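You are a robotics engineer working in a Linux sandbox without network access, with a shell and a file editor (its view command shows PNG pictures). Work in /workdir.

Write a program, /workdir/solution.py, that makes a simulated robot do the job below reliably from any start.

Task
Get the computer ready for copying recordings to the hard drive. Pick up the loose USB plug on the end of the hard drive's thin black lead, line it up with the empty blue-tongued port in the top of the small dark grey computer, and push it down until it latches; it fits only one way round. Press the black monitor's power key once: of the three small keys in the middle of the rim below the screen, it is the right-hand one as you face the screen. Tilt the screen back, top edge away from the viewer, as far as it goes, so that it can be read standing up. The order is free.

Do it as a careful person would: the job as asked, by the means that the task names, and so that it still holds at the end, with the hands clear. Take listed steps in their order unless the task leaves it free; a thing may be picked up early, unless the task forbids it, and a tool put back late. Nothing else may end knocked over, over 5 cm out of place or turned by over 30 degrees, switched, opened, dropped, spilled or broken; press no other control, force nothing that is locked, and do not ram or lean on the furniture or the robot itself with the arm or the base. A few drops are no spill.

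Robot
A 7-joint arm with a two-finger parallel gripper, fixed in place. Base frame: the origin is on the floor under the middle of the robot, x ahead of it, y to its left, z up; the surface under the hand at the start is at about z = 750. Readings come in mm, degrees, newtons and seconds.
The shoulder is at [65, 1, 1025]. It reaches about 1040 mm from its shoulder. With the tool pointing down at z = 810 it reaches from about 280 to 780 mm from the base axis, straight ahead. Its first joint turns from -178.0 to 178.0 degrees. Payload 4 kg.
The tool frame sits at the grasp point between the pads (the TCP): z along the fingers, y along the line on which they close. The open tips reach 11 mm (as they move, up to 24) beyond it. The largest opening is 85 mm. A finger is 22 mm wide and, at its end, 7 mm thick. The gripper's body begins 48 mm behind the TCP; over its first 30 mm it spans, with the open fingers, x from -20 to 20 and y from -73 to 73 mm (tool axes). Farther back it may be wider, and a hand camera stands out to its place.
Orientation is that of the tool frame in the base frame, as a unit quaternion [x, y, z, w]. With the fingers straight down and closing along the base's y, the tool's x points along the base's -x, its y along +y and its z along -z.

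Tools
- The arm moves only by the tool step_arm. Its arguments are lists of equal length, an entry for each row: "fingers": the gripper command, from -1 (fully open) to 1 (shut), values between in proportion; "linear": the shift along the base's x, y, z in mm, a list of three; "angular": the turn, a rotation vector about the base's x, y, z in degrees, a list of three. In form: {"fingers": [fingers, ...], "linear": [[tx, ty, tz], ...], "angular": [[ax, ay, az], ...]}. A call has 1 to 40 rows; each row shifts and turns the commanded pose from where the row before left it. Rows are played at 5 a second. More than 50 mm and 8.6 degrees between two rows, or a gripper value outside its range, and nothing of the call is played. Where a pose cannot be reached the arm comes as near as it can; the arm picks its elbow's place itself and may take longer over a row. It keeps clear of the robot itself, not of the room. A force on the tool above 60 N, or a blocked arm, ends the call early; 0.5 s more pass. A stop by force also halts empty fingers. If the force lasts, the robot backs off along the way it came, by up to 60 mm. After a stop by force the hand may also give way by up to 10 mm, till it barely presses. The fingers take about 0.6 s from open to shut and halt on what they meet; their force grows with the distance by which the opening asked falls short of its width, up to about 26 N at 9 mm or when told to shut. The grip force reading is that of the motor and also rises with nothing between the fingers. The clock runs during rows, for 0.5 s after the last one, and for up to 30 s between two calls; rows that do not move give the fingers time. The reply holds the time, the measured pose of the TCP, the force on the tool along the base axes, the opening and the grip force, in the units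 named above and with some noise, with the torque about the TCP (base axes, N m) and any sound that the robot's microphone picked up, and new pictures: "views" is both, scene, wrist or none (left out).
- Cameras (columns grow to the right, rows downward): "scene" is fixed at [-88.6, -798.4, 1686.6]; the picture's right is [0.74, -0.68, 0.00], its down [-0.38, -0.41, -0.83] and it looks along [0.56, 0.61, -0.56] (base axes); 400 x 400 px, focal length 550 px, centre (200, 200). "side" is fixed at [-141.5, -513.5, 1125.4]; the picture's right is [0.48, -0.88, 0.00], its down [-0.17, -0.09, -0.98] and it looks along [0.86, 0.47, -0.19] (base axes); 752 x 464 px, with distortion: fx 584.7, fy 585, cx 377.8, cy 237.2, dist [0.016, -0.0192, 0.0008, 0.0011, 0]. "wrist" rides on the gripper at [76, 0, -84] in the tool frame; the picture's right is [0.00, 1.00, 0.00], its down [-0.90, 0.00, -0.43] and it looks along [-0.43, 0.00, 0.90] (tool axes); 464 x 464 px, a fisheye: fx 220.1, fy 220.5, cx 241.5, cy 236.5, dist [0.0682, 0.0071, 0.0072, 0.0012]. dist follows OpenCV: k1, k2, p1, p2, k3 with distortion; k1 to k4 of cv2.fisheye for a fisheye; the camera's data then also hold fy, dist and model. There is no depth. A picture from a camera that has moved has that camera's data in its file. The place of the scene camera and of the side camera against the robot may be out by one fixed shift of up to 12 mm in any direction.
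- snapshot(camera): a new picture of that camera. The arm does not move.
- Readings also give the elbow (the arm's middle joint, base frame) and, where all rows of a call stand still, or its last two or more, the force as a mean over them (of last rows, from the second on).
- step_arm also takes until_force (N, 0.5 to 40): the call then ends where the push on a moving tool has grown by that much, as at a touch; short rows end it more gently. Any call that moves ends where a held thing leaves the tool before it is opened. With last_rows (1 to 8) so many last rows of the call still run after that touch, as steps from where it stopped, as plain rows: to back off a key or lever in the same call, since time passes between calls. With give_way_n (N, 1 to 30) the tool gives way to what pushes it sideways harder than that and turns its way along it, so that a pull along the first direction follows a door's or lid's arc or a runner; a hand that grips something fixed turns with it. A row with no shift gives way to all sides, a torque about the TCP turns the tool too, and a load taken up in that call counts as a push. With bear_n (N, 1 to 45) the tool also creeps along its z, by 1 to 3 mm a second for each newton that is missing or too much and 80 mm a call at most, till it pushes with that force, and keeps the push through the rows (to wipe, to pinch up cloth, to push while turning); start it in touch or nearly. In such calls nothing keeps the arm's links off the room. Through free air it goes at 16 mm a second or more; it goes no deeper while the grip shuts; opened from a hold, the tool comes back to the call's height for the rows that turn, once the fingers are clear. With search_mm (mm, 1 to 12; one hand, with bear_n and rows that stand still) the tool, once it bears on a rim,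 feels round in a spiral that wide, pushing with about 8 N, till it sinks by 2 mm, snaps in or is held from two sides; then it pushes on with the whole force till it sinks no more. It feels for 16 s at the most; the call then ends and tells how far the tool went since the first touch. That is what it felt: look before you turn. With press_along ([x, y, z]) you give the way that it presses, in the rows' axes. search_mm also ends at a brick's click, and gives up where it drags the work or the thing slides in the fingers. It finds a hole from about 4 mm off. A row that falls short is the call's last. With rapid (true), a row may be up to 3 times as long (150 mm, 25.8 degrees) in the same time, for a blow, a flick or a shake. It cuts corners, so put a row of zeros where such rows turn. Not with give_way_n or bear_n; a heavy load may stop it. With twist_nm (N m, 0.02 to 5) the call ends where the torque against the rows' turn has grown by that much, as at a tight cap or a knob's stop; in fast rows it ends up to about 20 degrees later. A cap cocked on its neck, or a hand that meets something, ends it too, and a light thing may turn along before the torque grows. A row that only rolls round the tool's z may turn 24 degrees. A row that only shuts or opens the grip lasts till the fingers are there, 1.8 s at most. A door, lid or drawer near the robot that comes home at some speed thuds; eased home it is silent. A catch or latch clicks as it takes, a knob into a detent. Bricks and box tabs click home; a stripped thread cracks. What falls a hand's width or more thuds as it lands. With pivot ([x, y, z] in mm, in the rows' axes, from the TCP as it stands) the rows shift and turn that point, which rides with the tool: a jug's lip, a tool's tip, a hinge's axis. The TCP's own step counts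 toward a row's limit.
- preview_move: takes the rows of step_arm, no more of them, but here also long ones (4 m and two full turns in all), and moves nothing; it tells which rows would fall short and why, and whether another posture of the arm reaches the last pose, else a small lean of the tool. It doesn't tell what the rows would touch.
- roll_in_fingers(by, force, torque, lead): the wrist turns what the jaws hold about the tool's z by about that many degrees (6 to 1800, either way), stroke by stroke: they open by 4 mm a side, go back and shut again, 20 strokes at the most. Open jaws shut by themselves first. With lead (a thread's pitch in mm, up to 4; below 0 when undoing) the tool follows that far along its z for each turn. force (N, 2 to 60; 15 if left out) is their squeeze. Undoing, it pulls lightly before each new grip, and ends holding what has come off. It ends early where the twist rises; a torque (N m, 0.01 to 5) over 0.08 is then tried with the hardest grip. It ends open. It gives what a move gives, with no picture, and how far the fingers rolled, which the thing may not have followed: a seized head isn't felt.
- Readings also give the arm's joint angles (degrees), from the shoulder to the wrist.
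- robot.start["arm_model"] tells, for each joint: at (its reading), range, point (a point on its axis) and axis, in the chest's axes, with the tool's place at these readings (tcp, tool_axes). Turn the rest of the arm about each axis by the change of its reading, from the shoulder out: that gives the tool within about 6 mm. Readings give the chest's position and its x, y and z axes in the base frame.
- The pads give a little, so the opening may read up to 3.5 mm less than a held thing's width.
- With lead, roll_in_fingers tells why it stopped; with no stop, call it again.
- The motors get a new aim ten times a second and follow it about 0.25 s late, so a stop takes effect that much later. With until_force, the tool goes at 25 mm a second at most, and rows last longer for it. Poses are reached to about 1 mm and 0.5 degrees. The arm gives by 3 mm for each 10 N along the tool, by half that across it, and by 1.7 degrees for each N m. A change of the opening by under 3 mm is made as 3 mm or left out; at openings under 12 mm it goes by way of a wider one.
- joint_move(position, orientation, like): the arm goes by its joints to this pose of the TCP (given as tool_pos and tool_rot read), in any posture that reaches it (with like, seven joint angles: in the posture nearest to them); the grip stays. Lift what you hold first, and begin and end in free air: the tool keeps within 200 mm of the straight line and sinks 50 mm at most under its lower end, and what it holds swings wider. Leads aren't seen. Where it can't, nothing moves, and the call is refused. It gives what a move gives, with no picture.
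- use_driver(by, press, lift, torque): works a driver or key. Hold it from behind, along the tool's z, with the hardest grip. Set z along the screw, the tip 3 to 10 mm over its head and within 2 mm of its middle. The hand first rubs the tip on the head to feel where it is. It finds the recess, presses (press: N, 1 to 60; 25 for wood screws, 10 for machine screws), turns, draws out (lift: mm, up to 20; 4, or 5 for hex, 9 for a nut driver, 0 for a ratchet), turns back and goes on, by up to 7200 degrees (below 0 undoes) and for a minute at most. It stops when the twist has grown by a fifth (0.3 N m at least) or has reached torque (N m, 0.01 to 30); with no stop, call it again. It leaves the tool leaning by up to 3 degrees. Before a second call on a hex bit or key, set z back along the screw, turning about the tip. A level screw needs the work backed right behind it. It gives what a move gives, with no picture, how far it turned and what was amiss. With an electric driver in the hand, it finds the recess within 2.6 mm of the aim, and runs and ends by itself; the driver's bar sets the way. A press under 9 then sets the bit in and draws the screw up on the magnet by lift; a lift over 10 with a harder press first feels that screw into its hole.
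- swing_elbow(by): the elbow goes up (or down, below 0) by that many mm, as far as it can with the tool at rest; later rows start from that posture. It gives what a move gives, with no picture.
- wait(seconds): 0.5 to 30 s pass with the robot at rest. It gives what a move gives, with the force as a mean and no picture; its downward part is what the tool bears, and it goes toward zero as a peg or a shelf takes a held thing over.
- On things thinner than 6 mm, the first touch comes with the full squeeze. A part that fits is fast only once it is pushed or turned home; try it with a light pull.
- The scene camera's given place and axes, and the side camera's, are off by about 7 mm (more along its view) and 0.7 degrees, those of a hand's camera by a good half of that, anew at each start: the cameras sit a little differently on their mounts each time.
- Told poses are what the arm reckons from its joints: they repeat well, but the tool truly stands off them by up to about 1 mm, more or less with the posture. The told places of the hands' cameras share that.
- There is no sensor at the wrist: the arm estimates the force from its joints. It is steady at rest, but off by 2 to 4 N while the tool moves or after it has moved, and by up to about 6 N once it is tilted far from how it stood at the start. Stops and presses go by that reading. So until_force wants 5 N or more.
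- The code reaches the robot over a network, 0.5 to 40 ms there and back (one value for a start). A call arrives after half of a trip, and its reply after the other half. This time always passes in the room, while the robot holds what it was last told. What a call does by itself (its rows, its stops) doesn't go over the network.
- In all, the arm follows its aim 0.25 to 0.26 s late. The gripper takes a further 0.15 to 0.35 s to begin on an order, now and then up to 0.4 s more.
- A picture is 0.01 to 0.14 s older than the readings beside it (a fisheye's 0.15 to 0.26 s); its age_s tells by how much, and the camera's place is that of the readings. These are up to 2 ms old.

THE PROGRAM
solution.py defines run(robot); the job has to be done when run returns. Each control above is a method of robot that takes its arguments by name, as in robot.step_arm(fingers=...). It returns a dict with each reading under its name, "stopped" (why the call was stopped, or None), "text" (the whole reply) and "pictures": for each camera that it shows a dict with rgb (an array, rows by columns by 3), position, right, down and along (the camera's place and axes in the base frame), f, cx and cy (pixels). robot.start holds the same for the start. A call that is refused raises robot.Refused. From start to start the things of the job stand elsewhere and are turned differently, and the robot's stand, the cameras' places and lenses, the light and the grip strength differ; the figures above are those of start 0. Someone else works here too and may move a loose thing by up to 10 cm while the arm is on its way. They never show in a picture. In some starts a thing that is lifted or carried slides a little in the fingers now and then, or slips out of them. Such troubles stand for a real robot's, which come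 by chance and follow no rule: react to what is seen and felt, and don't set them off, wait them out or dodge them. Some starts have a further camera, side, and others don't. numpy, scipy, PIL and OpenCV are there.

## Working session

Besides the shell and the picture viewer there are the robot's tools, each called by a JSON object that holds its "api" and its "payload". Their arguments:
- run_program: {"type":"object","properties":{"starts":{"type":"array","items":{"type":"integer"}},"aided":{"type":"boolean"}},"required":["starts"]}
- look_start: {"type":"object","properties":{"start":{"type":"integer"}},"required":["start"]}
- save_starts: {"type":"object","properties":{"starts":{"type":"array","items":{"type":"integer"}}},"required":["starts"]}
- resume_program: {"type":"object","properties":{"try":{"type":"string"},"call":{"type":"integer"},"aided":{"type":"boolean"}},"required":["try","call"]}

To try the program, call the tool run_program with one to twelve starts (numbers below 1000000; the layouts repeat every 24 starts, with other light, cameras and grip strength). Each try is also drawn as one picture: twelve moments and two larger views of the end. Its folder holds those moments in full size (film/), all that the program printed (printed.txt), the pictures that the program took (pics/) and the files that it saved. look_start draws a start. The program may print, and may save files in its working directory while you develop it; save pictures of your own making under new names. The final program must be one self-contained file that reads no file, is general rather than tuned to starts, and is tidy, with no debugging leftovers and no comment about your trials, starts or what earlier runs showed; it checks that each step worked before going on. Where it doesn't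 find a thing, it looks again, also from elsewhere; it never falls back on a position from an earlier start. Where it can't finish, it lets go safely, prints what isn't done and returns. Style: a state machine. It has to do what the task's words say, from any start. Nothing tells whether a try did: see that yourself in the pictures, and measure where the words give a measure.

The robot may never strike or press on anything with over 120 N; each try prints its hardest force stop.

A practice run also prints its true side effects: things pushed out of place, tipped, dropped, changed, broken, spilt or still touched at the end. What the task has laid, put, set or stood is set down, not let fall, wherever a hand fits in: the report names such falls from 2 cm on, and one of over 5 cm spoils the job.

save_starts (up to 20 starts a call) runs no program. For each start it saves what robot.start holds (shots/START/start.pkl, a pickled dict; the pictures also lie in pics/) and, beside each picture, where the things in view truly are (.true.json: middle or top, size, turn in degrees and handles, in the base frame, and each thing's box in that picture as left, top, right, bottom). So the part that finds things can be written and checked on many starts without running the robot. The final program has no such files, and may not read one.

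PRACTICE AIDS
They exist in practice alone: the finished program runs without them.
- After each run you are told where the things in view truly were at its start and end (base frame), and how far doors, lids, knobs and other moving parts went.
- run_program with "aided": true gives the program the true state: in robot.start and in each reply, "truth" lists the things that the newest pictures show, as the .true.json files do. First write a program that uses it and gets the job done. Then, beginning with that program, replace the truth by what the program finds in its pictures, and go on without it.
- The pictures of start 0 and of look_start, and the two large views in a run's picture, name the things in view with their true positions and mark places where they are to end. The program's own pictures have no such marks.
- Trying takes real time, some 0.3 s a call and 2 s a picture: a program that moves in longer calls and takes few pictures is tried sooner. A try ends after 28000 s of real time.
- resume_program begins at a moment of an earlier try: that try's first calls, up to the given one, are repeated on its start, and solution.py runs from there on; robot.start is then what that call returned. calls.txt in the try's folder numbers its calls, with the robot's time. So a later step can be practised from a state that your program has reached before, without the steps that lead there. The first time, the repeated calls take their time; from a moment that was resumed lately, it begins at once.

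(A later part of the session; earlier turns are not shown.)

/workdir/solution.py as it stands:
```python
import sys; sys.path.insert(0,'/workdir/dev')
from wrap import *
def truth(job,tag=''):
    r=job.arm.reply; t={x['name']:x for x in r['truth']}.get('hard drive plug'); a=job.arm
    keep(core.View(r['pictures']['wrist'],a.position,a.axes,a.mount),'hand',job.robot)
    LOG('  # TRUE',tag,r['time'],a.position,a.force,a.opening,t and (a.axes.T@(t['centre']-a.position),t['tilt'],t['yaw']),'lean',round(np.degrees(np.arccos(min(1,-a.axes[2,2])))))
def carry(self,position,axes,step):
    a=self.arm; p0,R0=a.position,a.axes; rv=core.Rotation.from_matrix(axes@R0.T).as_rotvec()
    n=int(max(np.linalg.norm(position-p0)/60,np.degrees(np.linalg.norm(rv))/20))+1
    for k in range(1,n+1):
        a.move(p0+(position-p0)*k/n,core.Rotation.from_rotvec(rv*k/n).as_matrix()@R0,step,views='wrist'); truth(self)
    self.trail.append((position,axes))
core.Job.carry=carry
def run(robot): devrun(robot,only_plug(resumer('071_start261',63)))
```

```bash
cd /workdir && cat src/25_plan.py src/60_job.py
```

```text
# ---------------------------------------------------------------- postures and clearance

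# Balls (tool frame, radius) that cover the wrist, the gripper and the camera.
HAND_BALLS = np.array([[0, 0, -250, 50], [0, 0, -190, 48], [0, 0, -135, 46], [0, 0, -90, 42],
                       [60, 28, -160, 30], [60, -28, -160, 30], [80, 0, -90, 24], [-46, 0, -128, 26],
                       [0, 54, -48, 26], [0, -54, -48, 26], [0, 46, -4, 18], [0, -46, -4, 18],
                       [0, 0, 10, 16]], float)


class Box:
    """An upright obstacle."""

    def __init__(self, centre, yaw, size):
        self.centre, self.half = np.asarray(centre, float), np.asarray(size) / 2
        self.axes = turn(UP, yaw)

    def distance(self, points):
        beyond = np.abs((points - self.centre) @ self.axes) - self.half
        return np.linalg.norm(np.maximum(beyond, 0), axis=-1)


class Planner:
    """Finds postures of the arm, and ways between them, that keep clear of the known obstacles."""

    def __init__(self, start):
        model, chest = start["arm_model"], np.array(start["chest position"])
        self.zero, self.limits = np.array(model["at"]), np.array(model["range"])
        self.pivots = np.array(model["point"]) + chest
        self.hinges = np.array([unit(a) for a in model["axis"]])
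        self.tcp, self.tool = np.array(model["tcp"]) + chest, np.array(model["tool_axes"]).T
        self.obstacles = {}

    def forward(self, joints):
        """The TCP, the tool's axes, and a point on and the direction of each joint's axis."""
        turns = Rotation.from_rotvec(self.hinges * np.radians(joints - self.zero)[:, None]).as_matrix()
        spin, shift, pivots, hinges = np.eye(3), np.zeros(3), [], []
        for pivot, hinge, local in zip(self.pivots, self.hinges, turns):
            pivots.append(spin @ pivot + shift)
            hinges.append(spin @ hinge)
            shift, spin = shift + spin @ (pivot - local @ pivot), spin @ local
        return spin @ self.tcp + shift, spin @ self.tool, np.array(pivots), np.array(hinges)

    def solve(self, position, axes, seed):
        """The posture near `seed`, with the same third joint, that reaches a pose; or None."""
        joints, free = np.array(seed, float), [0, 1, 3, 4, 5, 6]
        for _ in range(40):
            tcp, tool, pivots, hinges = self.forward(joints)
            error = np.r_[(position - tcp) / 300, cv2.Rodrigues(axes @ tool.T)[0].ravel()]
            if np.linalg.norm(error) < 2e-3:
                joints = (joints + 180) % 360 - 180
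                return joints if self.slack(joints) > 0 else None
            jacobian = np.vstack([np.cross(hinges, tcp - pivots).T / 300, hinges.T])[:, free]
            change = jacobian.T @ np.linalg.solve(jacobian @ jacobian.T + 1e-3 * np.eye(6), error)
            joints[free] += np.degrees(change) * min(1, 0.5 / np.abs(change).max())
        return None

    def slack(self, joints):
        """Degrees left to the nearest joint limit; a straight elbow, or one swung far back, counts as one."""
        return min((joints - self.limits[:, 0]).min(), (self.limits[:, 1] - joints).min(),
                   joints[3] - 12, joints[1] + 30)

    def clearance(self, joints):
        tcp, tool, pivots, _ = self.forward(joints)
        links = np.vstack([np.linspace(pivots[1], pivots[3], 7)[3:], np.linspace(pivots[3], pivots[5], 6)])
        centres = np.vstack([links, tcp + HAND_BALLS[:, :3] @ tool.T])
        radii = np.r_[np.full(len(links), 55.0), HAND_BALLS[:, 3]]
        gaps = [(box.distance(centres) - radii).min() for box in self.obstacles.values()]
        return min(gaps + [(centres[:, 2] - radii - DESK - 15).min()])

    def postures(self, position, axes, near, room=10):
        """Postures for a pose, the roomiest and nearest to `near` first."""
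        found = []
        swing = azimuth(position - 310 * axes[:, 2] - self.pivots[1])
        for third, bend in itertools.product((0, -20, 20, -45, 45), (60, -40)):
            joints = self.solve(position, axes, [swing + third / 2, 35, third, 100, 0, bend, 0])
            if joints is None or any(np.abs(joints - other).max() < 3 for _, other in found):
                continue
            if self.clearance(joints) > room:
                cost = (abs(third) + 0.1 * np.abs(joints - near).sum() + 2 * max(20 - abs(joints[5]), 0)
                        + max(abs(joints[4]) - 80, 0)
                        + 4 * max(25 - self.slack(joints), 0) + 2 * max(40 - self.clearance(joints), 0))
                found.append((cost, joints))
        return [joints for _, joints in sorted(found, key=lambda f: f[0])]

    def is_free(self, a, b):
        count = int(np.abs(b - a).max() / 4) + 2
        steps = np.arange(count)
        needed = np.minimum(self.clearance(a) - 3 + 2 * steps, self.clearance(b) - 3 + 2 * steps[::-1])
        return all(self.clearance(joints) >= min(gap, 45) for joints, gap in zip(np.linspace(a, b, count), needed))

    def detours(self, joints):
        """Ways out of a posture: none, straight back, up, and up to high above the table."""
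        tcp, tool = self.forward(joints)[:2]
        back = self.solve(tcp - 90 * tool[:, 2] + 30 * UP, tool, joints)
        raised = self.solve(tcp + 150 * UP - 60 * unit(level(tcp)), tool, joints)
        high = np.array([joints[0], -8, 0, 78, 0, 85, 0])
        ways = [[], [back], [raised], [high], [back, high], [raised, high]]
        return [way for way in ways if all(via is not None for via in way)
                and all(self.is_free(a, b) for a, b in zip([joints] + way, way))]

    def route(self, a, b):
        """The shortest free list of postures from a to b that was found; or None."""
        if self.is_free(a, b):
            return [a, b]
        pairs = [([a] + out, into[::-1] + [b]) for out in self.detours(a) for into in self.detours(b)]
        for first, second in sorted(pairs, key=lambda p: np.abs(np.diff(p[0] + p[1], axis=0)).sum()):
            if self.is_free(first[-1], second[0]):
                return first + second
        return None


# ---------------------------------------------------------------- the job

FINGERTIP = 24.5            # how far the shut fingers reach beyond the TCP
HIGH = DESK + 490           # a height of the TCP that clears everything on the desk
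PRESS_DOWN = {"press_along": [0, 0, -1]}
EDGE_LEAN = 68              # the hand's lean at the port when it holds the plug by its faces
PORT_BIAS = 2.5             # the slanted look puts the port this much too far away
PRELOAD = 3.0               # how far below the computer's top the tip is aimed while it feels for the port
SWEEP_LINES = [(10, 0), (14, 1.1), (14, -1.1), (16, 0), (14, 2.2), (14, -2.2)]   # half length, offset to the side
KEY_RISE, KEY_STROKE = 2.3, 3.9     # how far the key stands out of the rim, and how far the finger aims beyond it
TILT_TRAVEL = 51.5          # how far the screen's top edge moves from upright to its stop


class Job:
    """A state machine: each state is a method that does one step, checks it and returns the next state."""

    def __init__(self, robot):
        self.robot, self.arm = robot, Arm(robot)
        self.parts = {"the plug is not latched in its port": [self.find_port, 8],
                      "the power key is not pressed": [self.find_key, 3],
                      "the screen is not tilted back": [self.push_screen, 3]}
        self.part, self.surveys, self.layings = None, 0, 0
        self.screen = self.facing = self.face = self.key = self.key_view = self.corner = self.lamp_was_lit = None
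        self.computer = self.port = self.port_yaw = self.port_axes = self.inward = self.by_width = None
        self.plug = self.hint = self.desk_view = self.spot = self.roll = self.tip = self.top = self.free_force = None
        self.trail, self.lines = [], []

    def run(self):
        state = self.next_part
        while state:
            try:
                state = state()
            except (Trouble, self.robot.Refused) as trouble:
                print(f"{state.__name__}: {trouble}")
                state = self.recover
        for undone in self.parts:
            print("Not done:", undone)

    def next_part(self):
        self.part = next((part for part, (_, tries) in self.parts.items() if tries > 0), None)
        if self.part is None:
            return self.withdraw
        return self.survey if self.screen is None else self.parts[self.part][0]

    def finish_part(self):
        del self.parts[self.part]
        return self.next_part

    def recover(self):
        """Lays down what the hand still holds, gets clear, and counts a failed try."""
        arm = self.arm
        with contextlib.suppress(Trouble, self.robot.Refused):
            if self.trail and self.holds_plug():
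                if arm.position[2] > COMPUTER_TOP and np.linalg.norm(level(arm.position - self.computer)) < 200:
                    arm.go(arm.position + 30 * UP, step=6)
                    arm.travel(*self.overview())
                for position, axes in self.trail[:0:-1]:
                    arm.go(position, axes, 20)
                self.lay_down(*self.trail[0])
        with contextlib.suppress(Trouble, self.robot.Refused):
            if self.trail:
                self.trail, self.hint = [], arm.position
            arm.grip(np.clip(arm.opening, 32, 85))
            self.back_off()
        self.parts[self.part][1] -= 1
        return self.next_part

    def withdraw(self):
        with contextlib.suppress(Trouble, self.robot.Refused):
            az = azimuth(self.arm.position)
            self.arm.travel(400 * heading(az) + HIGH * UP, leaning(az, 10))

    def back_off(self):
        arm = self.arm
        if arm.position[2] < HIGH - 60:
            arm.go(arm.position - 55 * arm.axes[:, 2], step=12)
            arm.go(arm.position + 40 * UP)
        arm.grip(85)

    # ------------------------------------------------------------ looking round

    def look_at(self, point, *offsets):
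        """A picture of a point, taken from the first of these offsets that the camera can safely get to."""
        for back, twist, lean, offset in itertools.product((0, 50, 100, 170), (0, 80, -80), (20, -5, 40), offsets):
            az, sight = azimuth(point) + twist, back * unit(level(point)) - offset
            axes = leaning(az, np.clip(lean + np.degrees(np.arctan2(sight @ heading(az), -sight[2])), -20, 70))
            with contextlib.suppress(Unreachable):
                self.arm.travel(point - sight - axes @ MOUNT, axes, room=35)
                return self.arm.look()
        raise Unreachable("there is no room to look")

    def look_over_desk(self, azimuths, radius=540):
        views = []
        for az in azimuths:
            self.arm.travel(radius * heading(az) + HIGH * UP, leaning(az, 50))
            views.append(self.arm.look())
        return views

    def survey(self):
        """Looks over the desk from high up, calibrates the camera and finds the monitor and the computer."""
        arm, scene = self.arm, self.robot.start["pictures"]["scene"]
        if arm.position[2] > MONITOR_TOP:
            arm.move(level(arm.position) + HIGH * UP)
        sight = np.array(scene["along"])
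        ahead = azimuth(scene["position"] + sight * (DESK + 100 - scene["position"][2]) / sight[2])
        spread = min(45 + 15 * self.surveys, 90)
        self.surveys += 1
        views = self.look_over_desk(ahead + np.arange(spread, -spread - 1, -30))
        arm.mount = mounting(np.median([mount_error(view.picture) for view in views], 0))
        views = [View(view.picture, view.tcp, view.tool, arm.mount) for view in views]
        middle, reach = 600 * heading(ahead), 400 + 5 * spread
        score, place, yaw = find_top(views, middle + COMPUTER_TOP * UP, reach, COMPUTER_SIZE, np.arange(0, 180, 3))
        if score > 0.38:
            self.note_computer(place, yaw)
        self.find_monitor(views, middle, reach, np.arange(0, 180, 1.5))
        return self.next_part

    def note_computer(self, place, yaw):
        self.computer, self.port_yaw = place, yaw
        self.arm.planner.obstacles["computer"] = Box(place - 65 * UP, yaw, COMPUTER_SIZE + (130,))

    def find_monitor(self, views, near, reach, yaws):
        _, place, yaw = find_top(views, level(near) + MONITOR_TOP * UP, reach, MONITOR_SIZE, yaws)
        score, place, yaw = find_top(views, place, 12, MONITOR_SIZE, yaw + np.arange(-2, 2.1, 0.25), 1.5)
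        if score < 0.33:
            self.screen = None
            raise Trouble("the monitor is not in sight")
        self.facing = yaw if heading(yaw) @ place > 0 else yaw + 180
        self.screen = level(place) - (MONITOR_SIZE[0] / 2 + 1) * heading(self.facing)
        self.arm.planner.obstacles["monitor"] = Box(
            self.screen + 75 * heading(self.facing) + (DESK + 183) * UP, self.facing, (150, MONITOR_SIZE[1], 366))

    def revisit_monitor(self):
        az = azimuth(self.screen)
        views = self.look_over_desk((az + 16, az - 14))
        self.find_monitor(views, self.screen, 130, self.facing + np.arange(-30, 30, 1.5))

    # ------------------------------------------------------------ the port

    def overview(self):
        """A pose that has the computer's top in sight."""
        out = unit(level(self.computer))
        return self.computer + 150 * UP - 140 * out, leaning(azimuth(out), 48)

    def fit_port(self, view, yaws, reach):
        guesses = [find_port(view, self.computer + turn(UP, yaw) @ PORT_FROM_MIDDLE, yaw + np.arange(-4, 4.1, 1), reach)
                   for yaw in yaws]
        return max(guesses, key=lambda found: found[0])

    def find_port(self):
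        """Finds the port, and the side from which the hand can bring the plug the right way round."""
        arm = self.arm
        if self.port is not None:
            return self.seek_plug
        if self.computer is None:
            self.screen = None
            raise Trouble("the computer is not in sight")
        arm.travel(*self.overview())
        score, port, yaw = self.fit_port(arm.look(), (self.port_yaw, self.port_yaw + 180), 50)
        if score < 0.65:
            self.computer = None
            raise Trouble("the computer's top is not where it was seen")
        self.note_computer(port - turn(UP, yaw) @ PORT_FROM_MIDDLE, yaw)
        self.by_width = heading(yaw + 90) @ port > heading(yaw + 180) @ port
        self.inward = heading(yaw + (90 if self.by_width else 180))
        self.port_axes = leaning(azimuth(self.inward), 90 if self.by_width else EDGE_LEAN)
        close = port + 55 * UP - 22 * self.inward
        arm.travel(close + 30 * UP - 50 * self.inward, self.port_axes)
        arm.go(close)
        score, port, _ = find_port(arm.look(), port, [yaw], 8, PORT_MARKS, 0.25)
        arm.go(close + 30 * UP - 50 * self.inward)
        if score < 0.8:
            raise Trouble("the port does not show from close by")
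        self.port = port - PORT_BIAS * self.inward
        return self.seek_plug

    # ------------------------------------------------------------ the plug on the desk
< truncated lines 291-412 >
...ition[2] * UP
        self.carry(midway, turn(UP, wrap(self.spot.yaw - self.plug.yaw) / 2) @ axes, 25)
        self.carry(position + 60 * UP, laid, 25)
        self.lay_down(position, laid)
        self.plug = self.spot
        self.sight_plug(70)
        return self.check_lie

    def carry(self, position, axes, step):
        self.arm.go(position, axes, step)
        self.trail.append((position, axes))
        if not self.holds_plug():
            raise Trouble("the plug has slipped out")

    def lay_down(self, position, axes):
        arm = self.arm
        arm.go(position + 20 * UP, axes, 15)
        arm.move(position + 0.5 * UP, axes, 3, until_force=10)
        arm.grip(arm.opening + 16)
        self.trail, self.hint = [], position
        self.back_off()

    def view_plug(self):
        """Measures the plug's place from straight above."""
        ahead, flat = heading(self.plug.yaw), self.plug.flat
        self.arm.travel(self.plug.place + 85 * UP + MOUNT[0] * ahead, frame(-UP, -ahead))
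        if not self.sight_plug() or self.plug.flat != flat:
            raise Trouble("the plug has moved")
        return self.grip_faces if not self.by_width else self.grip_width if flat else self.roll_plug

    def grip_faces(self):
        """Grips the plug by its broad faces, with the fingers slanted toward its tip."""
        arm, place, ahead = self.arm, self.plug.place, heading(self.plug.yaw)
        axes = turn(heading(self.plug.yaw + 90), EDGE_LEAN - 90) @ frame(-UP, -ahead)
        position = place - 12.4 * ahead + 1.2 * UP - axes @ [11, 0, FINGERTIP]
        arm.grip(35)
        arm.go(position - 30 * axes[:, 2], axes)
        arm.move(position, axes, 5, until_force=10)
        arm.grip(0)
        self.trail = [(arm.position, arm.axes)]
        if not 6.8 < arm.opening < 9.2 or arm.position[2] > position[2] + 3:
            raise Trouble("the plug does not sit square in the fingers")
        self.tip = arm.axes.T @ (place + PLUG_MIDDLE * ahead + PLUG_WIDTH / 2 * UP - arm.position) * [1, 0, 1]
        return self.bring_plug

    def roll_plug(self):
        """Rolls the plug on to its label between the fingers, and shuts them before the lead can turn it back."""
        arm, ahead, left = self.arm, heading(self.plug.yaw), heading(self.plug.yaw + 90)
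        gap, axes = 16.0, turn(ahead, 30) @ frame(-UP, -ahead)
        hinge = self.plug.place - 8 * ahead + 3.5 * left - axes @ [0, gap / 2, FINGERTIP]
        arc = [hinge + 15.8 * (np.cos(a) * left + np.sin(a) * UP) for a in np.radians(np.linspace(108, 52, 22))]
        arm.grip(gap)
        arm.go(arc[0] + 20 * UP, axes)
        arm.go(arc[0] + UP, axes, 6)
        arm.hold(5, bear_n=8, **PRESS_DOWN)
        arm.rows(np.diff(arc, axis=0), np.zeros((21, 3)), bear_n=8, **PRESS_DOWN)
        arm.grip(0)
        self.trail = [(arm.position, arm.axes)]
        arm.go(level(arm.position + FINGERTIP * arm.axes[:, 2]) + (DESK + 10 + FINGERTIP) * UP, frame(-UP, -ahead))
        return self.bed_plug

    def grip_width(self):
        """Grips a plug that lies flat across its width."""
        arm, ahead = self.arm, heading(self.plug.yaw)
        position = self.plug.place - 8 * ahead + (1.2 + FINGERTIP) * UP
        arm.grip(35)
        arm.go(position + 25 * UP, frame(-UP, -ahead))
        arm.move(position, step=5, until_force=10)
        arm.grip(0)
        return self.bed_plug

    def bed_plug(self):
        """Presses the held plug on to the desk, rocking, so that it lies square and deep between the pads."""
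        arm = self.arm
        arm.hold(8, bear_n=20, **PRESS_DOWN)
        rocking = np.outer(np.repeat([2.5, -2.5, 2.5, -2.5], [3, 6, 6, 3]), heading(self.plug.yaw + 90))
        arm.rows(0 * rocking, rocking, bear_n=20, pivot=[0, 0, -22], **PRESS_DOWN)
        arm.hold(3, bear_n=10, **PRESS_DOWN)
        self.trail = [(arm.position, arm.axes)]
        if not 14.3 < arm.opening < 15.6 or arm.position[2] > DESK + FINGERTIP + 3:
            raise Trouble("the plug does not sit square in the fingers")
        self.tip = np.array([-PLUG_MIDDLE - 8, 0, arm.position[2] - DESK - PLUG_THICKNESS / 2])
        return self.bring_plug

    # ------------------------------------------------------------ plugging in

    def bring_plug(self):
        """Carries the plug, tip down, to the port, and checks on the way that the computer has stayed."""
        arm, az = self.arm, azimuth(self.computer)
        self.carry(arm.position + 80 * UP, arm.axes, 12)
        self.carry(500 * heading(az) + (DESK + 160) * UP, leaning(az, 0), 25)
        self.carry(*self.overview(), 20)
        score, port, _ = self.fit_port(arm.look(), [self.port_yaw], 50)
        if score < 0.4 or np.linalg.norm(port - self.port) > 12:
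            self.port = None
            raise Trouble("the computer is not where it was")
        arm.travel(self.over_port(-50, 0, 50), self.port_axes)
        arm.go(self.over_port(0, 0, 25), step=12)
        self.lines = list(SWEEP_LINES)
        return self.touch_top

    def port_frame(self):
        return turn(UP, azimuth(self.inward))

    def over_port(self, inward, aside, up):
        """Where the TCP is when the plug's tip is so far from the port."""
        return self.port + self.port_frame() @ [inward, aside, up] - self.port_axes @ self.tip

    def tip_offset(self):
        """From the port to the plug's tip: inward, aside and up."""
        return (self.arm.position + self.arm.axes @ self.tip - self.port) @ self.port_frame()

    def depth(self):
        return self.top - self.tip_offset()[2]

    def load(self):
        """The force on the plug: inward, aside and up."""
        return (self.arm.force - self.free_force) @ self.port_frame()

    def nudge(self, shift, count=3, pitch=0, **options):
        """Shifts the aim of the plug's tip (inward, aside, up), and pitches the hand about the tip."""
        arm, axes = self.arm, self.port_frame()
        stopped = arm.rows([axes @ shift / count] * count, [axes[:, 1] * pitch / count] * count,
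                           pivot=(arm.axes @ self.tip).tolist(), **options)
        note("nudge", self.tip_offset(), self.load(), pitch or "")
        if not self.holds_plug():
            raise Trouble("the plug has slipped out")
        return stopped

    def press(self, inward, aside, down, pitch=0):
        """One step toward pressing the plug with these forces."""
        self.nudge(np.clip((self.load() + [inward, aside, -down]) * [0.35, 0.3, 0.45], -2.5, 2.5), pitch=pitch)

    def ease_off(self):
        for _ in range(16):
            self.press(0, 0, -2)
            if self.load()[2] < 2:
                break

    def touch_top(self):
        """Sets the plug's tip down just beyond the port."""
        if not self.lines:
            raise Trouble("the plug does not find the port")
        reach, aside = self.lines[0]
        self.arm.go(self.over_port(reach, aside, 14), self.port_axes, 6)
        self.free_force = self.arm.force
        self.nudge([0, 0, -30], 40, until_force=5)
        self.top = self.tip_offset()[2]
        for _ in range(8):      # the stop may come short of the top, so the tip must be felt to sink no more
            if self.top < -3.5:
                break
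            self.nudge([0, 0, -PRELOAD])
            before, self.top = self.top, self.tip_offset()[2]
            if self.top > before - 0.5:
                return self.sweep
        raise Trouble("the plug has shifted in the fingers")

    def sweep(self):
        """Draws the tip lightly back over the port until it drops in or is held."""
        reach, aside = self.lines.pop(0)
        heights, drags = [self.top], []
        for _ in range(int(2 * reach / 1.4) + 2):
            self.nudge([-1.4, np.clip(0.5 * (aside - self.tip_offset()[1]), -0.5, 0.5), 0])
            heights.append(self.tip_offset()[2])
            drags.append(self.load()[0])
            if heights[-1] < max(heights[-3:]) - 1.2 or drags[-1] > np.median(drags[2:] + [3.5]) + 3:
                return self.push_home
        return self.lift_tip

    def lift_tip(self):
        self.ease_off()
        self.nudge([0, 0, max(self.depth(), 0) + 10], 8)
        return self.touch_top

    def straighten(self, way):
        """A plug that has turned in the fingers meets the port early or late and sticks in its mouth.
        Moving the hand on till it is over the port turns the plug back."""
        for _ in range(4):
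            self.press(0, 0, 11)
        if abs(self.tip_offset()[0]) > 3 and self.depth() < 4.5:
            for force in np.minimum(np.arange(4, 20), 12):
                if way * self.tip_offset()[0] > -0.5 or self.depth() < 2:
                    break
                self.press(way * force, 0, 8)

    def push_home(self):
        """Pushes lightly into the port's mouth, then firmly; where the plug sticks, it is wiggled and rocked."""
        self.arm.heard, way = "", -np.sign(self.tip_offset()[0])
        self.straighten(way)
        start, pitched = self.tip_offset(), 0
        remedies = [(3, 0, 0), (-3, 0, 0), (0, 3, 0), (0, -3, 0)] + [(0, 0, 2 * way)] * 5 + [(0, 0, -2 * way)] * 10
        for _ in range(60):
            force = 25 if self.depth() > 4.5 else 11
            stuck = self.load()[2] > force - 2.5
            if stuck and not remedies:
                break
            inward, aside, pitch = remedies.pop(0) if stuck else (0, 0, 0)
            self.press(inward, aside, force, pitch)
            pitched += pitch
            if "snap" in self.arm.heard:
                return self.let_go
            if np.linalg.norm(level(self.tip_offset() - start)) > 5 + abs(pitched) / 2:
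                break
        if self.depth() < 3:
            return self.lift_tip
        self.ease_off()
        raise Trouble("the plug does not latch")

    def let_go(self):
        self.ease_off()
        self.arm.grip(35)
        self.trail = []
        self.back_off()
        if plug_stands(self.arm.look(), self.port) < 0.15:
            self.hint = self.port
            raise Trouble("the port is empty again")
        return self.finish_part

    # ------------------------------------------------------------ the monitor

    def facing_pose(self, point):
        """Tool axes that put an upper corner of the shut fingers on a point of the screen, and that corner."""
        arm, options = self.arm, []
        for off in (-20, 20, -40, 40):
            axes = leaning(self.facing + off, 60)
            corner = axes @ [11, 7 * np.sign(off), FINGERTIP]
            postures = arm.planner.postures(point - 90 * heading(self.facing + off) + 40 * UP - corner,
                                            axes, arm.joints)
            if postures:
                options.append((min(arm.planner.slack(postures[0]), 15), -abs(off), -off, axes, corner))
        if not options:
            raise Trouble("the monitor is out of reach")
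        return max(options, key=lambda option: option[:3])[3:]

    def find_key(self):
        self.revisit_monitor()
        arm, into = self.arm, heading(self.facing)
        self.key = self.screen - 3 * into + 3 * heading(self.facing - 90) + KEY_HEIGHT * UP
        axes, self.corner = self.facing_pose(self.key)
        self.key_view = self.key - 70 * unit(level(axes[:, 2])) + 30 * UP - self.corner
        arm.travel(self.key_view - 50 * axes[:, 2] + 50 * UP, axes)
        arm.go(self.key_view, axes)
        lamp = find_lamp(arm.look(), self.key, self.facing, 30)
        if self.lamp_was_lit is None:
            self.lamp_was_lit = lamp is not None
        if self.lamp_was_lit != (lamp is not None):
            self.back_off()
            return self.finish_part
        if lamp is not None:
            self.key = level(lamp) - 1.2 * into + 1.1 * heading(self.facing - 90) + KEY_HEIGHT * UP
        return self.feel_rim

    def feel_rim(self):
        """Touches the bare rim beside the keys lightly, to learn just how far off it is."""
        arm, into = self.arm, heading(self.facing)
        beside = self.key + 26 * heading(self.facing - 90) + 2 * UP - self.corner
        arm.grip(0)
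        arm.go(beside - 9 * into, step=15)
        forces = []
        for _ in range(22):
            arm.rows([0.5 * into] * 2 + [0 * into] * 2, np.zeros((4, 3)))
            forces.append(-arm.force @ into)
            note("rim", (arm.position - beside) @ into, forces[-1])
            if len(forces) > 2 and forces[-1] > np.median(forces) + 2.5:
                self.key = self.key + ((arm.position - beside) @ into - KEY_RISE) * into
                self.face = level(self.key) + KEY_RISE * into
                arm.rows([-5 * into] * 3, np.zeros((3, 3)))
                return self.press_key
        raise Trouble("the rim is not where it was seen")

    def press_key(self):
        """Presses and lets go in one brisk, short stroke, so that the key has no time to chatter."""
        arm, into = self.arm, heading(self.facing)
        front = self.key + heading(self.facing - 90) - self.corner
        arm.go(front - 10 * into, step=10)
        arm.go(front - 5 * into, step=2)
        arm.rows(np.outer([(front - arm.position) @ into + KEY_STROKE, -14, 0], into), np.zeros((3, 3)))
        arm.go(self.key_view, step=15)
        arm.grip(85)
        if self.lamp_was_lit == (find_lamp(arm.look(), self.key, self.facing, 30) is not None):
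            raise Trouble("the lamp has not changed")
        self.back_off()
        return self.finish_part

    def push_screen(self):
        """Pushes the top of the rim back until the hinge is felt at its stop, and no harder."""
        if self.face is None:
            self.revisit_monitor()
            self.face = self.screen
        arm, into = self.arm, heading(self.facing)
        rim = self.face + (MONITOR_TOP - 11) * UP
        axes, corner = self.facing_pose(rim)
        arm.travel(rim - 90 * into + 40 * UP - corner, axes)
        arm.grip(0)
        arm.go(rim - 28 * into - corner, axes, 20)
        arm.go(rim - 20 * into - corner, axes, 3)
        idle, drag, gone = arm.force, [], -20
        for _ in range(36):
            step = (2.0 if gone < TILT_TRAVEL - 16 else 0.7) * into
            arm.rows([step] * 3 + [0 * step] * 2, np.zeros((5, 3)))
            gone, force = (arm.position + corner - rim) @ into, (idle - arm.force) @ into
            note("tilt", gone, force, arm.position[2] + corner[2])
            stiffer = force > np.median(drag[-6:] or [6]) + 3
            at_stop = gone > TILT_TRAVEL - 3 and stiffer or gone > TILT_TRAVEL + 4 and force > 5
            if at_stop or force > 16 or gone > TILT_TRAVEL + 8:
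                break
            if force > 4:
                drag.append(force)
        arm.rows([-1.5 * into] * 14, np.zeros((14, 3)))
        if not at_stop:
            raise Trouble("the screen's stop was not felt")
        self.back_off()
        return self.finish_part


def note(*_):
    pass


def run(robot):
    Job(robot).run()
```

```bash
cd /workdir && cp dev/final_061.py solution.py && sed -n 175,305p src/60_job.py
```

```text
            raise Trouble("the port does not show from close by")
        self.port = port - PORT_BIAS * self.inward
        return self.seek_plug

    # ------------------------------------------------------------ the plug on the desk

    def seek_plug(self):
        """Looks down on one stretch of the desk after the other, the likeliest first."""
        left, right = sorted((azimuth(self.screen), azimuth(self.computer)), reverse=True)
        places = [radius * heading(az) + DESK * UP for radius in (480, 700)
                  for az in np.arange(right - 25, left + 40, 10000 / radius)] + [self.computer]
        hint = 480 * heading((left + right) / 2) if self.hint is None else self.hint
        places.sort(key=lambda place: np.linalg.norm(level(place - hint)))
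        ruled_out = []
        for place in [level(hint) + DESK * UP] + places:
            if self.arm.planner.obstacles["monitor"].distance(place) < 30:
                continue
            with contextlib.suppress(Unreachable):
                view = self.look_at(place, 270 * UP + 170 * unit(level(place)) - 0.35 * level(place))
                for _ in range(3):
                    score, plug = find_plug(view, place, 100 if place is self.computer else 190, ruled_out)
                    if score < 1.15:
                        break
                    if self.confirm_plug(plug):
                        return self.choose_spot
                    ruled_out.append(plug.place)
        raise Trouble("the plug is not in sight")

    def confirm_plug(self, guess):
        """Whether a likeness of the plug is clear from closer by, has the label, or is new on the bare desk."""
        with contextlib.suppress(Unreachable):
            score, self.plug = find_plug(self.look_at(guess.place, 220 * UP, 280 * UP), guess.place, 25)
            if not 1.2 < score < 1.7:
                return score > 1.2
            view = self.look_for_label(self.plug)
            score = max(score, find_plug(view, self.plug.place, 10)[0])
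            is_new = self.desk_view is not None and clutter(self.desk_view, [self.plug.place], 25)[0] < 0.15
            return label_shows(view, self.plug) > 0.1 or is_new and score > 1.45
        return False

    def look_for_label(self, plug):
        """A picture of a plug's left side, or of its top if it lies flat."""
        side = heading(plug.yaw + 90) * (0 if plug.flat else 0.5)
        return self.look_at(plug.place, 230 * (UP + side), 310 * (UP + side))

    def sees_label(self, plug):
        return label_shows(self.look_for_label(plug), plug) > 0.06

    def sight_plug(self, reach=45):
        """Finds the plug again from close by; tells whether it lies as it was thought to."""
        before = self.plug
        score, self.plug = find_plug(self.arm.look(), before.place, reach)
        self.hint = before.place
        if score < 1.15:
            raise Trouble("the plug is not where it was seen")
        return np.linalg.norm(self.plug.place - before.place) < 12 and abs(wrap(self.plug.yaw - before.yaw)) < 15

    def choose_spot(self):
        """Picks a bare piece of desk, well away from the monitor, where the hand has room to take the plug."""
        if self.spot is None:
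            side = np.sign(wrap(azimuth(self.computer) - azimuth(self.screen)))
            places = np.array([radius * heading(azimuth(self.screen) + side * az) + DESK * UP
                               for radius in (440, 480, 520) for az in range(30, 64, 3)])
            gaps = self.arm.planner.obstacles["monitor"].distance(places)
            self.desk_view = self.look_at(places[np.abs(gaps - 300).argmin()], 330 * UP)
            place = places[(clutter(self.desk_view, places, 80) + np.abs(gaps - 300) / 2000).argmin()]
            self.spot = Plug(place, azimuth(place) + side * 110, False)
        return self.check_lie

    def check_lie(self):
        """Decides whether the plug can be gripped for the port as it lies, and else how to lay it anew."""
        place, yaw, flat = self.plug
        self.roll = 0
        if np.linalg.norm(place - self.spot.place) < 70 and abs(wrap(yaw - self.spot.yaw)) < 65:
            if flat:
                right_way_up = not self.sees_label(self.plug)
            else:       # a plug that leans to its left hides the label from both sides
                right_way_up = self.sees_label(self.plug) or not self.sees_label(Plug(place, yaw + 180, flat))
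            if right_way_up and (self.by_width or not flat):
                return self.view_plug
            self.roll = 40 * (1 if right_way_up or not flat and self.layings % 2 else -1)
        self.layings += 1
        if self.layings % 4 == 0:
            raise Trouble("the plug does not stay the right way up")
        return self.shift_plug

    def holds_plug(self):
        return self.arm.fingers > 0.9 and 5 < self.arm.opening < 19

    def grasp(self, plug, way, lean, roll):
        """The pose in which the fingertips are beside a plug's body, just over the surface."""
        ahead = way * heading(plug.yaw)
        axes = turn(heading(plug.yaw), roll) @ leaning(azimuth(ahead), lean)
        lowest = 1.2 + 11 * abs(axes[2, 0]) + 14 * abs(axes[2, 1])
        return plug.place + lean / 5 * ahead + lowest * UP - FINGERTIP * axes[:, 2], axes

    def shifting_grasp(self):
        """A grasp from above that the arm can get to, and from which the wrist can turn to the spot."""
        swing = wrap(self.spot.yaw - self.plug.yaw) - wrap(azimuth(self.spot.place) - azimuth(self.plug.place))
        for roll, lean, way in itertools.product((0, 20, -20), (28, 0, 50), (-1, 1)):
            position, axes = self.grasp(self.plug, way, lean, roll)
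            wrist = wrap(azimuth(way * heading(self.plug.yaw)) - azimuth(self.plug.place))
            if (max(abs(wrist), abs(wrist + swing)) < 165
                    and self.arm.planner.postures(position - 50 * axes[:, 2], axes, self.arm.joints)):
                return way, lean, roll
        raise Trouble("the plug lies out of reach")

    def shift_plug(self):
        """Takes the plug from where it lies and lays it on the bare spot."""
        arm = self.arm
        for _ in range(3):
            way, lean, roll = self.shifting_grasp()
            position, axes = self.grasp(self.plug, way, lean, roll)
            arm.travel(position - 50 * axes[:, 2], axes)
            if self.sight_plug():
                break
        position, axes = self.grasp(self.plug, way, lean, roll)
        arm.grip(32)
        arm.go(position - 22 * axes[:, 2], axes, 10)
        arm.move(position, axes, 4, until_force=8)
        arm.grip(0)
        self.trail = [(arm.position, axes)]
        if not self.holds_plug():
            raise Trouble("the fingers missed the plug")
        self.carry(arm.position + 60 * UP, axes, 10)
        position, laid = self.grasp(self.spot, way, lean, self.roll)
        midway = level(arm.position + position) / 2 + arm.position[2] * UP
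        self.carry(midway, turn(UP, wrap(self.spot.yaw - self.plug.yaw) / 2) @ axes, 25)
        self.carry(position + 60 * UP, laid, 25)
        self.lay_down(position, laid)
        self.plug = self.spot
```

```bash
cd /workdir && cat src/40_plug.py && cat dev/wrap.py && cat dev/exp_carry.py && cat dev/sol_dev.py && cat dev/build.py
```

```text
# ---------------------------------------------------------------- finding the plug

PLUG_MIDDLE = 22.0          # from the tip to the middle of the body
PLUG_WIDTH, PLUG_THICKNESS = 15.0, 8.0

# A plug on a level surface: the place under its body, its heading, and whether it lies on a broad face.
Plug = collections.namedtuple("Plug", "place yaw flat")


def plug_match(view, image, grid, step, flat):
    """For each place of a patch: how clearly a plug that points along the rows shows there."""
    (body, shell), margin = (7.5, 6.0) if flat else (4.0, 2.4), int(40 / step)
    grain = view.pixel_size(grid[len(grid) // 2, len(grid) // 2])
    patch = blur(view.sample(image, grid), max(0.5 * grain / step, 0.6))
    across, along = (g * max(grain, 1.0) / step for g in np.gradient(patch[..., :2], axis=(0, 1)))
    size = len(grid) - 2 * margin

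    def mean(values, length, width, ahead, aside):
        box = cv2.blur(values, (int(length / step) // 2 * 2 + 1, int(width / step) // 2 * 2 + 1))
        shift = np.float32([[1, 0, -margin - (ahead + PLUG_MIDDLE) / step], [0, 1, -margin - aside / step]])
        return cv2.warpAffine(box, shift, (size, size))

    def grey_edge(inward):
        return np.hypot(inward[..., 0], 3 * np.maximum(inward[..., 1], 0))

    def bright_edge(inward):
        return np.maximum(inward[..., 0], -0.3 * inward[..., 0])

    edges = [bright_edge(-mean(along, 0, 2 * shell - 1, 0, 0)),
             bright_edge(mean(along, 0, 2 * shell - 1, -12, 0)),
             grey_edge(mean(along, 0, 2 * body - 1, -33, 0))]
    for side in (-1, 1):
        edges += [grey_edge(-side * mean(across, 18, 0, -22.5, side * body)),
                  bright_edge(-side * mean(across, 9, 0, -6, side * shell)),
                  grey_edge(-side * mean(across, 9, 0, -39, side * 2.5))]
    rough = np.hypot(across[..., 0], along[..., 0])
    around = [mean(rough, 8, 20, 9, 0)] + [mean(rough, 36, 5, -18, s * (body + 11)) for s in (-1, 1)]
    metal, casing = mean(patch, 9, 3, -6, 0), [mean(patch, 8, 4, ahead, 0) for ahead in (-18, -28)]
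    shine = metal[..., 0] - np.maximum(casing[0][..., 0], casing[1][..., 0])
    in_sight = np.minimum(metal[..., 2], casing[1][..., 2])
    return (np.mean(np.log(np.array(edges) + 0.01), 0) - np.log(np.mean(around, 0) + 0.02)
            + 0.5 * np.log(np.clip(shine / 0.3, 0.05, 1)) + 3 * (in_sight - 1))


def best_plug(view, centre, reach, step, yaws, flat, ruled_out=()):
    image, margin, best = np.dstack([tones(view), view.clear()]), int(40 / step), (-np.inf, Plug(centre, 0.0, flat))
    top = (PLUG_THICKNESS if flat else PLUG_WIDTH) * UP
    for yaw in yaws:
        grid = plane_grid(centre + top, reach + margin * step, step, heading(yaw), heading(yaw + 90))
        score = plug_match(view, image, grid, step, flat).ravel()
        places = grid[margin:-margin, margin:-margin].reshape(-1, 3) - top
        for other in ruled_out:
            score[np.linalg.norm(places - other, axis=1) < 20] = -np.inf
        if score.max() > best[0]:
            best = score.max(), Plug(places[score.argmax()], yaw, flat)
    return best


def find_plug(view, centre, reach, ruled_out=()):
    """The best match on the level of `centre`: its score, and how the plug lies."""
    step, yaws = 1.5 if reach > 80 else 1.0, np.arange(0, 360, 10)
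    rough = [best_plug(view, centre, reach, step, yaws, flat, ruled_out)[1] for flat in (False, True)]
    return max((best_plug(view, place, 3, 0.5, yaw + np.arange(-10, 11, 2), flat) for place, yaw, flat in rough),
               key=lambda found: found[0])


def label_shows(view, plug):
    """How much more orange the plug's left side (a flat one's top) is than its casing and the desk at its ends."""
    orange = -np.diff(np.log(blur(view.rgb.astype(np.float32), 0.6) + 12), axis=2)
    ahead, left = heading(plug.yaw), heading(plug.yaw + 90)

    def tone(point):
        return view.sample(orange, point + np.linspace(-6, 6, 7)[None, :, None] * ahead).mean((0, 1))

    def contrast(place):
        face = place + (PLUG_THICKNESS * UP if plug.flat else 4 * left + PLUG_WIDTH / 2 * UP)
        casing = face - 16 * ahead if plug.flat else place + PLUG_WIDTH * UP - 2 * left
        return min(*(tone(face) - tone(casing)), *(np.mean(tone(face) - tone(face + s * ahead)) for s in (26, -24)))

    return max(contrast(plug.place + aside * left) for aside in range(-4, 5))


def plug_stands(view, port):
    """How much darker than the computer's top beside it the picture is where a plug in the port would end."""
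    aside = unit(np.cross(port - view.position, UP))
    grid = port + np.arange(20, 30)[:, None, None] * UP + np.arange(-24, 25)[None, :, None] * aside
    profile = view.sample(tones(view)[..., 0], grid).mean(0)
    return np.median(profile) - ndimage.uniform_filter1d(profile, 5)[20:29].min()


def clutter(view, places, radius):
    """For each place, the share of the desk round it that shows sharp edges or is out of sight."""
    sharp = np.hypot(*np.gradient(blur(tones(view)[..., 0], 1.2))) > 0.1
    busy = np.maximum(sharp, 0.3 * (1 - view.clear())).astype(np.float32)
    return np.array([view.sample(busy, plane_grid(place, radius, 2)).mean() for place in places])
"""Dev wrapper: runs the job with logging."""
import sys,traceback; sys.path.insert(0,'/workdir/dev')
from har import *
import core
np.set_printoptions(precision=1,suppress=True,linewidth=200)
DRIVE=[]
def fmt(x):
    if isinstance(x,core.Plug): return f'{x.place} {x.yaw:.0f} {"flat" if x.flat else "edge"}'
    return round(float(x),2) if isinstance(x,(float,np.floating)) else x
def devrun(robot,prepare=None):
    spy=Spy(robot); cur=['?']; J=[None]
    core.note=lambda *a: LOG('  #',*map(fmt,a))
    look=core.Arm.look
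    def look2(a):
        v=keep(look(a),cur[0],spy); t={x['name']:x for x in a.reply.get('truth',[])}.get('hard drive plug')
        if t: LOG('  # plug',t['centre'],t['foot_top_z'],'in tool',a.axes.T@(t['centre']-a.position))
        d={x['name']:x for x in a.reply.get('truth',[])}.get('external hard drive')
        if d: DRIVE.append(d); LOG('  # drive',d['centre'],d['yaw'])
        return v
    core.Arm.look=look2
    for name in 'find_plug find_port find_top label_shows find_lamp plug_stands'.split():
        def w(f,name=name):
            def g(*a,**k):
                r=f(*a,**k); LOG('  #',name,*(map(fmt,r) if isinstance(r,tuple) else [fmt(r)])); return r
            return g
        setattr(core,name,w(getattr(core,name)))
    job=core.Job(spy); state=prepare(job) if prepare else job.next_part
    try:
        while state:
            cur[0]=state.__name__; LOG('==',cur[0],'call',spy.n)
            with open('states.pkl','ab') as f: pickle.dump((spy.n,cur[0],snap(job)),f)
            try: state=state()
            except (core.Trouble,robot.Refused) as e:
                LOG('!!',cur[0],e); print(cur[0],str(e)[:80]); state=job.recover
        LOG('END',list(job.parts)); print('END',list(job.parts))
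        if DRIVE and not job.parts:
            cur[0]='end'
            try: job.arm.travel(*job.overview()); job.arm.look(); LOG('DRIVE',DRIVE[0],DRIVE[-1])
            except Exception as e: LOG('no drive look',e)
    except Exception: LOG('CRASH',traceback.format_exc()); print('CRASH')
def snap(job):
    d={k:v for k,v in vars(job).items() if k not in('robot','arm','parts','desk_view') and not callable(v)}
    d={k:(('Plug',)+tuple(v) if isinstance(v,core.Plug) else v) for k,v in d.items()}
    d['_parts']={k:v[1] for k,v in job.parts.items()}; a=job.arm
    d['_arm']=dict(mount=a.mount,fingers=a.fingers,aim=a.aim); d['_obs']={k:vars(b) for k,b in a.planner.obstacles.items()}
    return d
def resumer(run,call,*also):
    def prepare(job):
        with open(f'/workdir/runs/{run}/states.pkl','rb') as f:
            found=None
            while True:
                try: n,name,d=pickle.load(f)
                except EOFError: break
                if n==call: found=name,d
        name,d=found
        job.arm.planner=core.Planner(pickle.load(open(f'/workdir/shots/{int(run.split("start")[1])%24}/start.pkl','rb'))) if 'arm_model' not in job.robot.start else job.arm.planner
        for k in list(job.parts):
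            if k in d['_parts']: job.parts[k][1]=d['_parts'][k]
            else: del job.parts[k]
        vars(job.arm).update(d['_arm'])
        for k,b in d['_obs'].items(): o=core.Box.__new__(core.Box); vars(o).update(b); job.arm.planner.obstacles[k]=o
        vars(job).update({k:(core.Plug(*v[1:]) if isinstance(v,tuple) and isinstance(v[0],str) else v) for k,v in d.items() if k[0]!='_'})
        if 'edge' in d: job.corner=d['edge']
        job.desk_view=next((v for r in (run,*also) for v in views(r) if v.tag=='choose_spot'),None)
        return getattr(job,name,None)
    return prepare

def inject_drops(job,plan):
    """plan: list of (state name, n-th carry in it, share of the way); each is used once, in order."""
    plan=list(plan); carry=job.carry; a=job.arm
    def carry2(position,axes,step):
        import inspect
        name=inspect.stack()[1].function
        if plan and plan[0][0]==name and plan[0][1]==len(job.trail):
            share=plan.pop(0)[2]; rv=core.Rotation.from_matrix(axes@a.axes.T).as_rotvec()
            a.go(a.position+share*(position-a.position),core.Rotation.from_rotvec(share*rv).as_matrix()@a.axes,step)
            a.grip(30); a.grip(0); LOG('!! INJECTED drop at',a.position); raise core.Trouble('dropped')
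        carry(position,axes,step)
    job.carry=carry2

def only_plug(prepare,peek=True):
    """stop after the plug part (or its first trouble); log the true plug after each state"""
    def p(job):
        first=prepare(job)
        job.recover=lambda: None
        job.finish_part=lambda: None
        job.recover.__name__='stop'; job.finish_part.__name__='done'
        return first
    return p
import sys; sys.path.insert(0,'/workdir/dev')
from wrap import *
def truth(job,tag=''):
    r=job.arm.reply; t={x['name']:x for x in r['truth']}.get('hard drive plug'); a=job.arm
    keep(core.View(r['pictures']['wrist'],a.position,a.axes,a.mount),'hand',job.robot)
    LOG('  # TRUE',tag,r['time'],a.position,a.force,a.opening,t and (a.axes.T@(t['centre']-a.position),t['tilt'],t['yaw']),'lean',round(np.degrees(np.arccos(min(1,-a.axes[2,2])))))
def carry(self,position,axes,step):
    a=self.arm; p0,R0=a.position,a.axes; rv=core.Rotation.from_matrix(axes@R0.T).as_rotvec()
    n=int(max(np.linalg.norm(position-p0)/60,np.degrees(np.linalg.norm(rv))/20))+1
    for k in range(1,n+1):
        a.move(p0+(position-p0)*k/n,core.Rotation.from_rotvec(rv*k/n).as_matrix()@R0,step,views='wrist'); truth(self)
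    self.trail.append((position,axes))
core.Job.carry=carry
def run(robot): devrun(robot,only_plug(resumer('071_start261',63)))
import sys; sys.path.insert(0,'/workdir/dev')
from wrap import *
def run(robot): devrun(robot)
import glob,re,ast
s=''.join(open(f).read() for f in sorted(glob.glob('/workdir/src/*.py')))
s=re.sub(r'def note\(\*_\):\n    pass\n\n\n','',s)
s=re.sub(r'(?m)^ *note\(.*\)\n','',s)
ast.parse(s); assert 'note(' not in s
open('/workdir/solution.py','w').write(s); print(len(s.splitlines()),'lines; longest',max(map(len,s.splitlines())))
```

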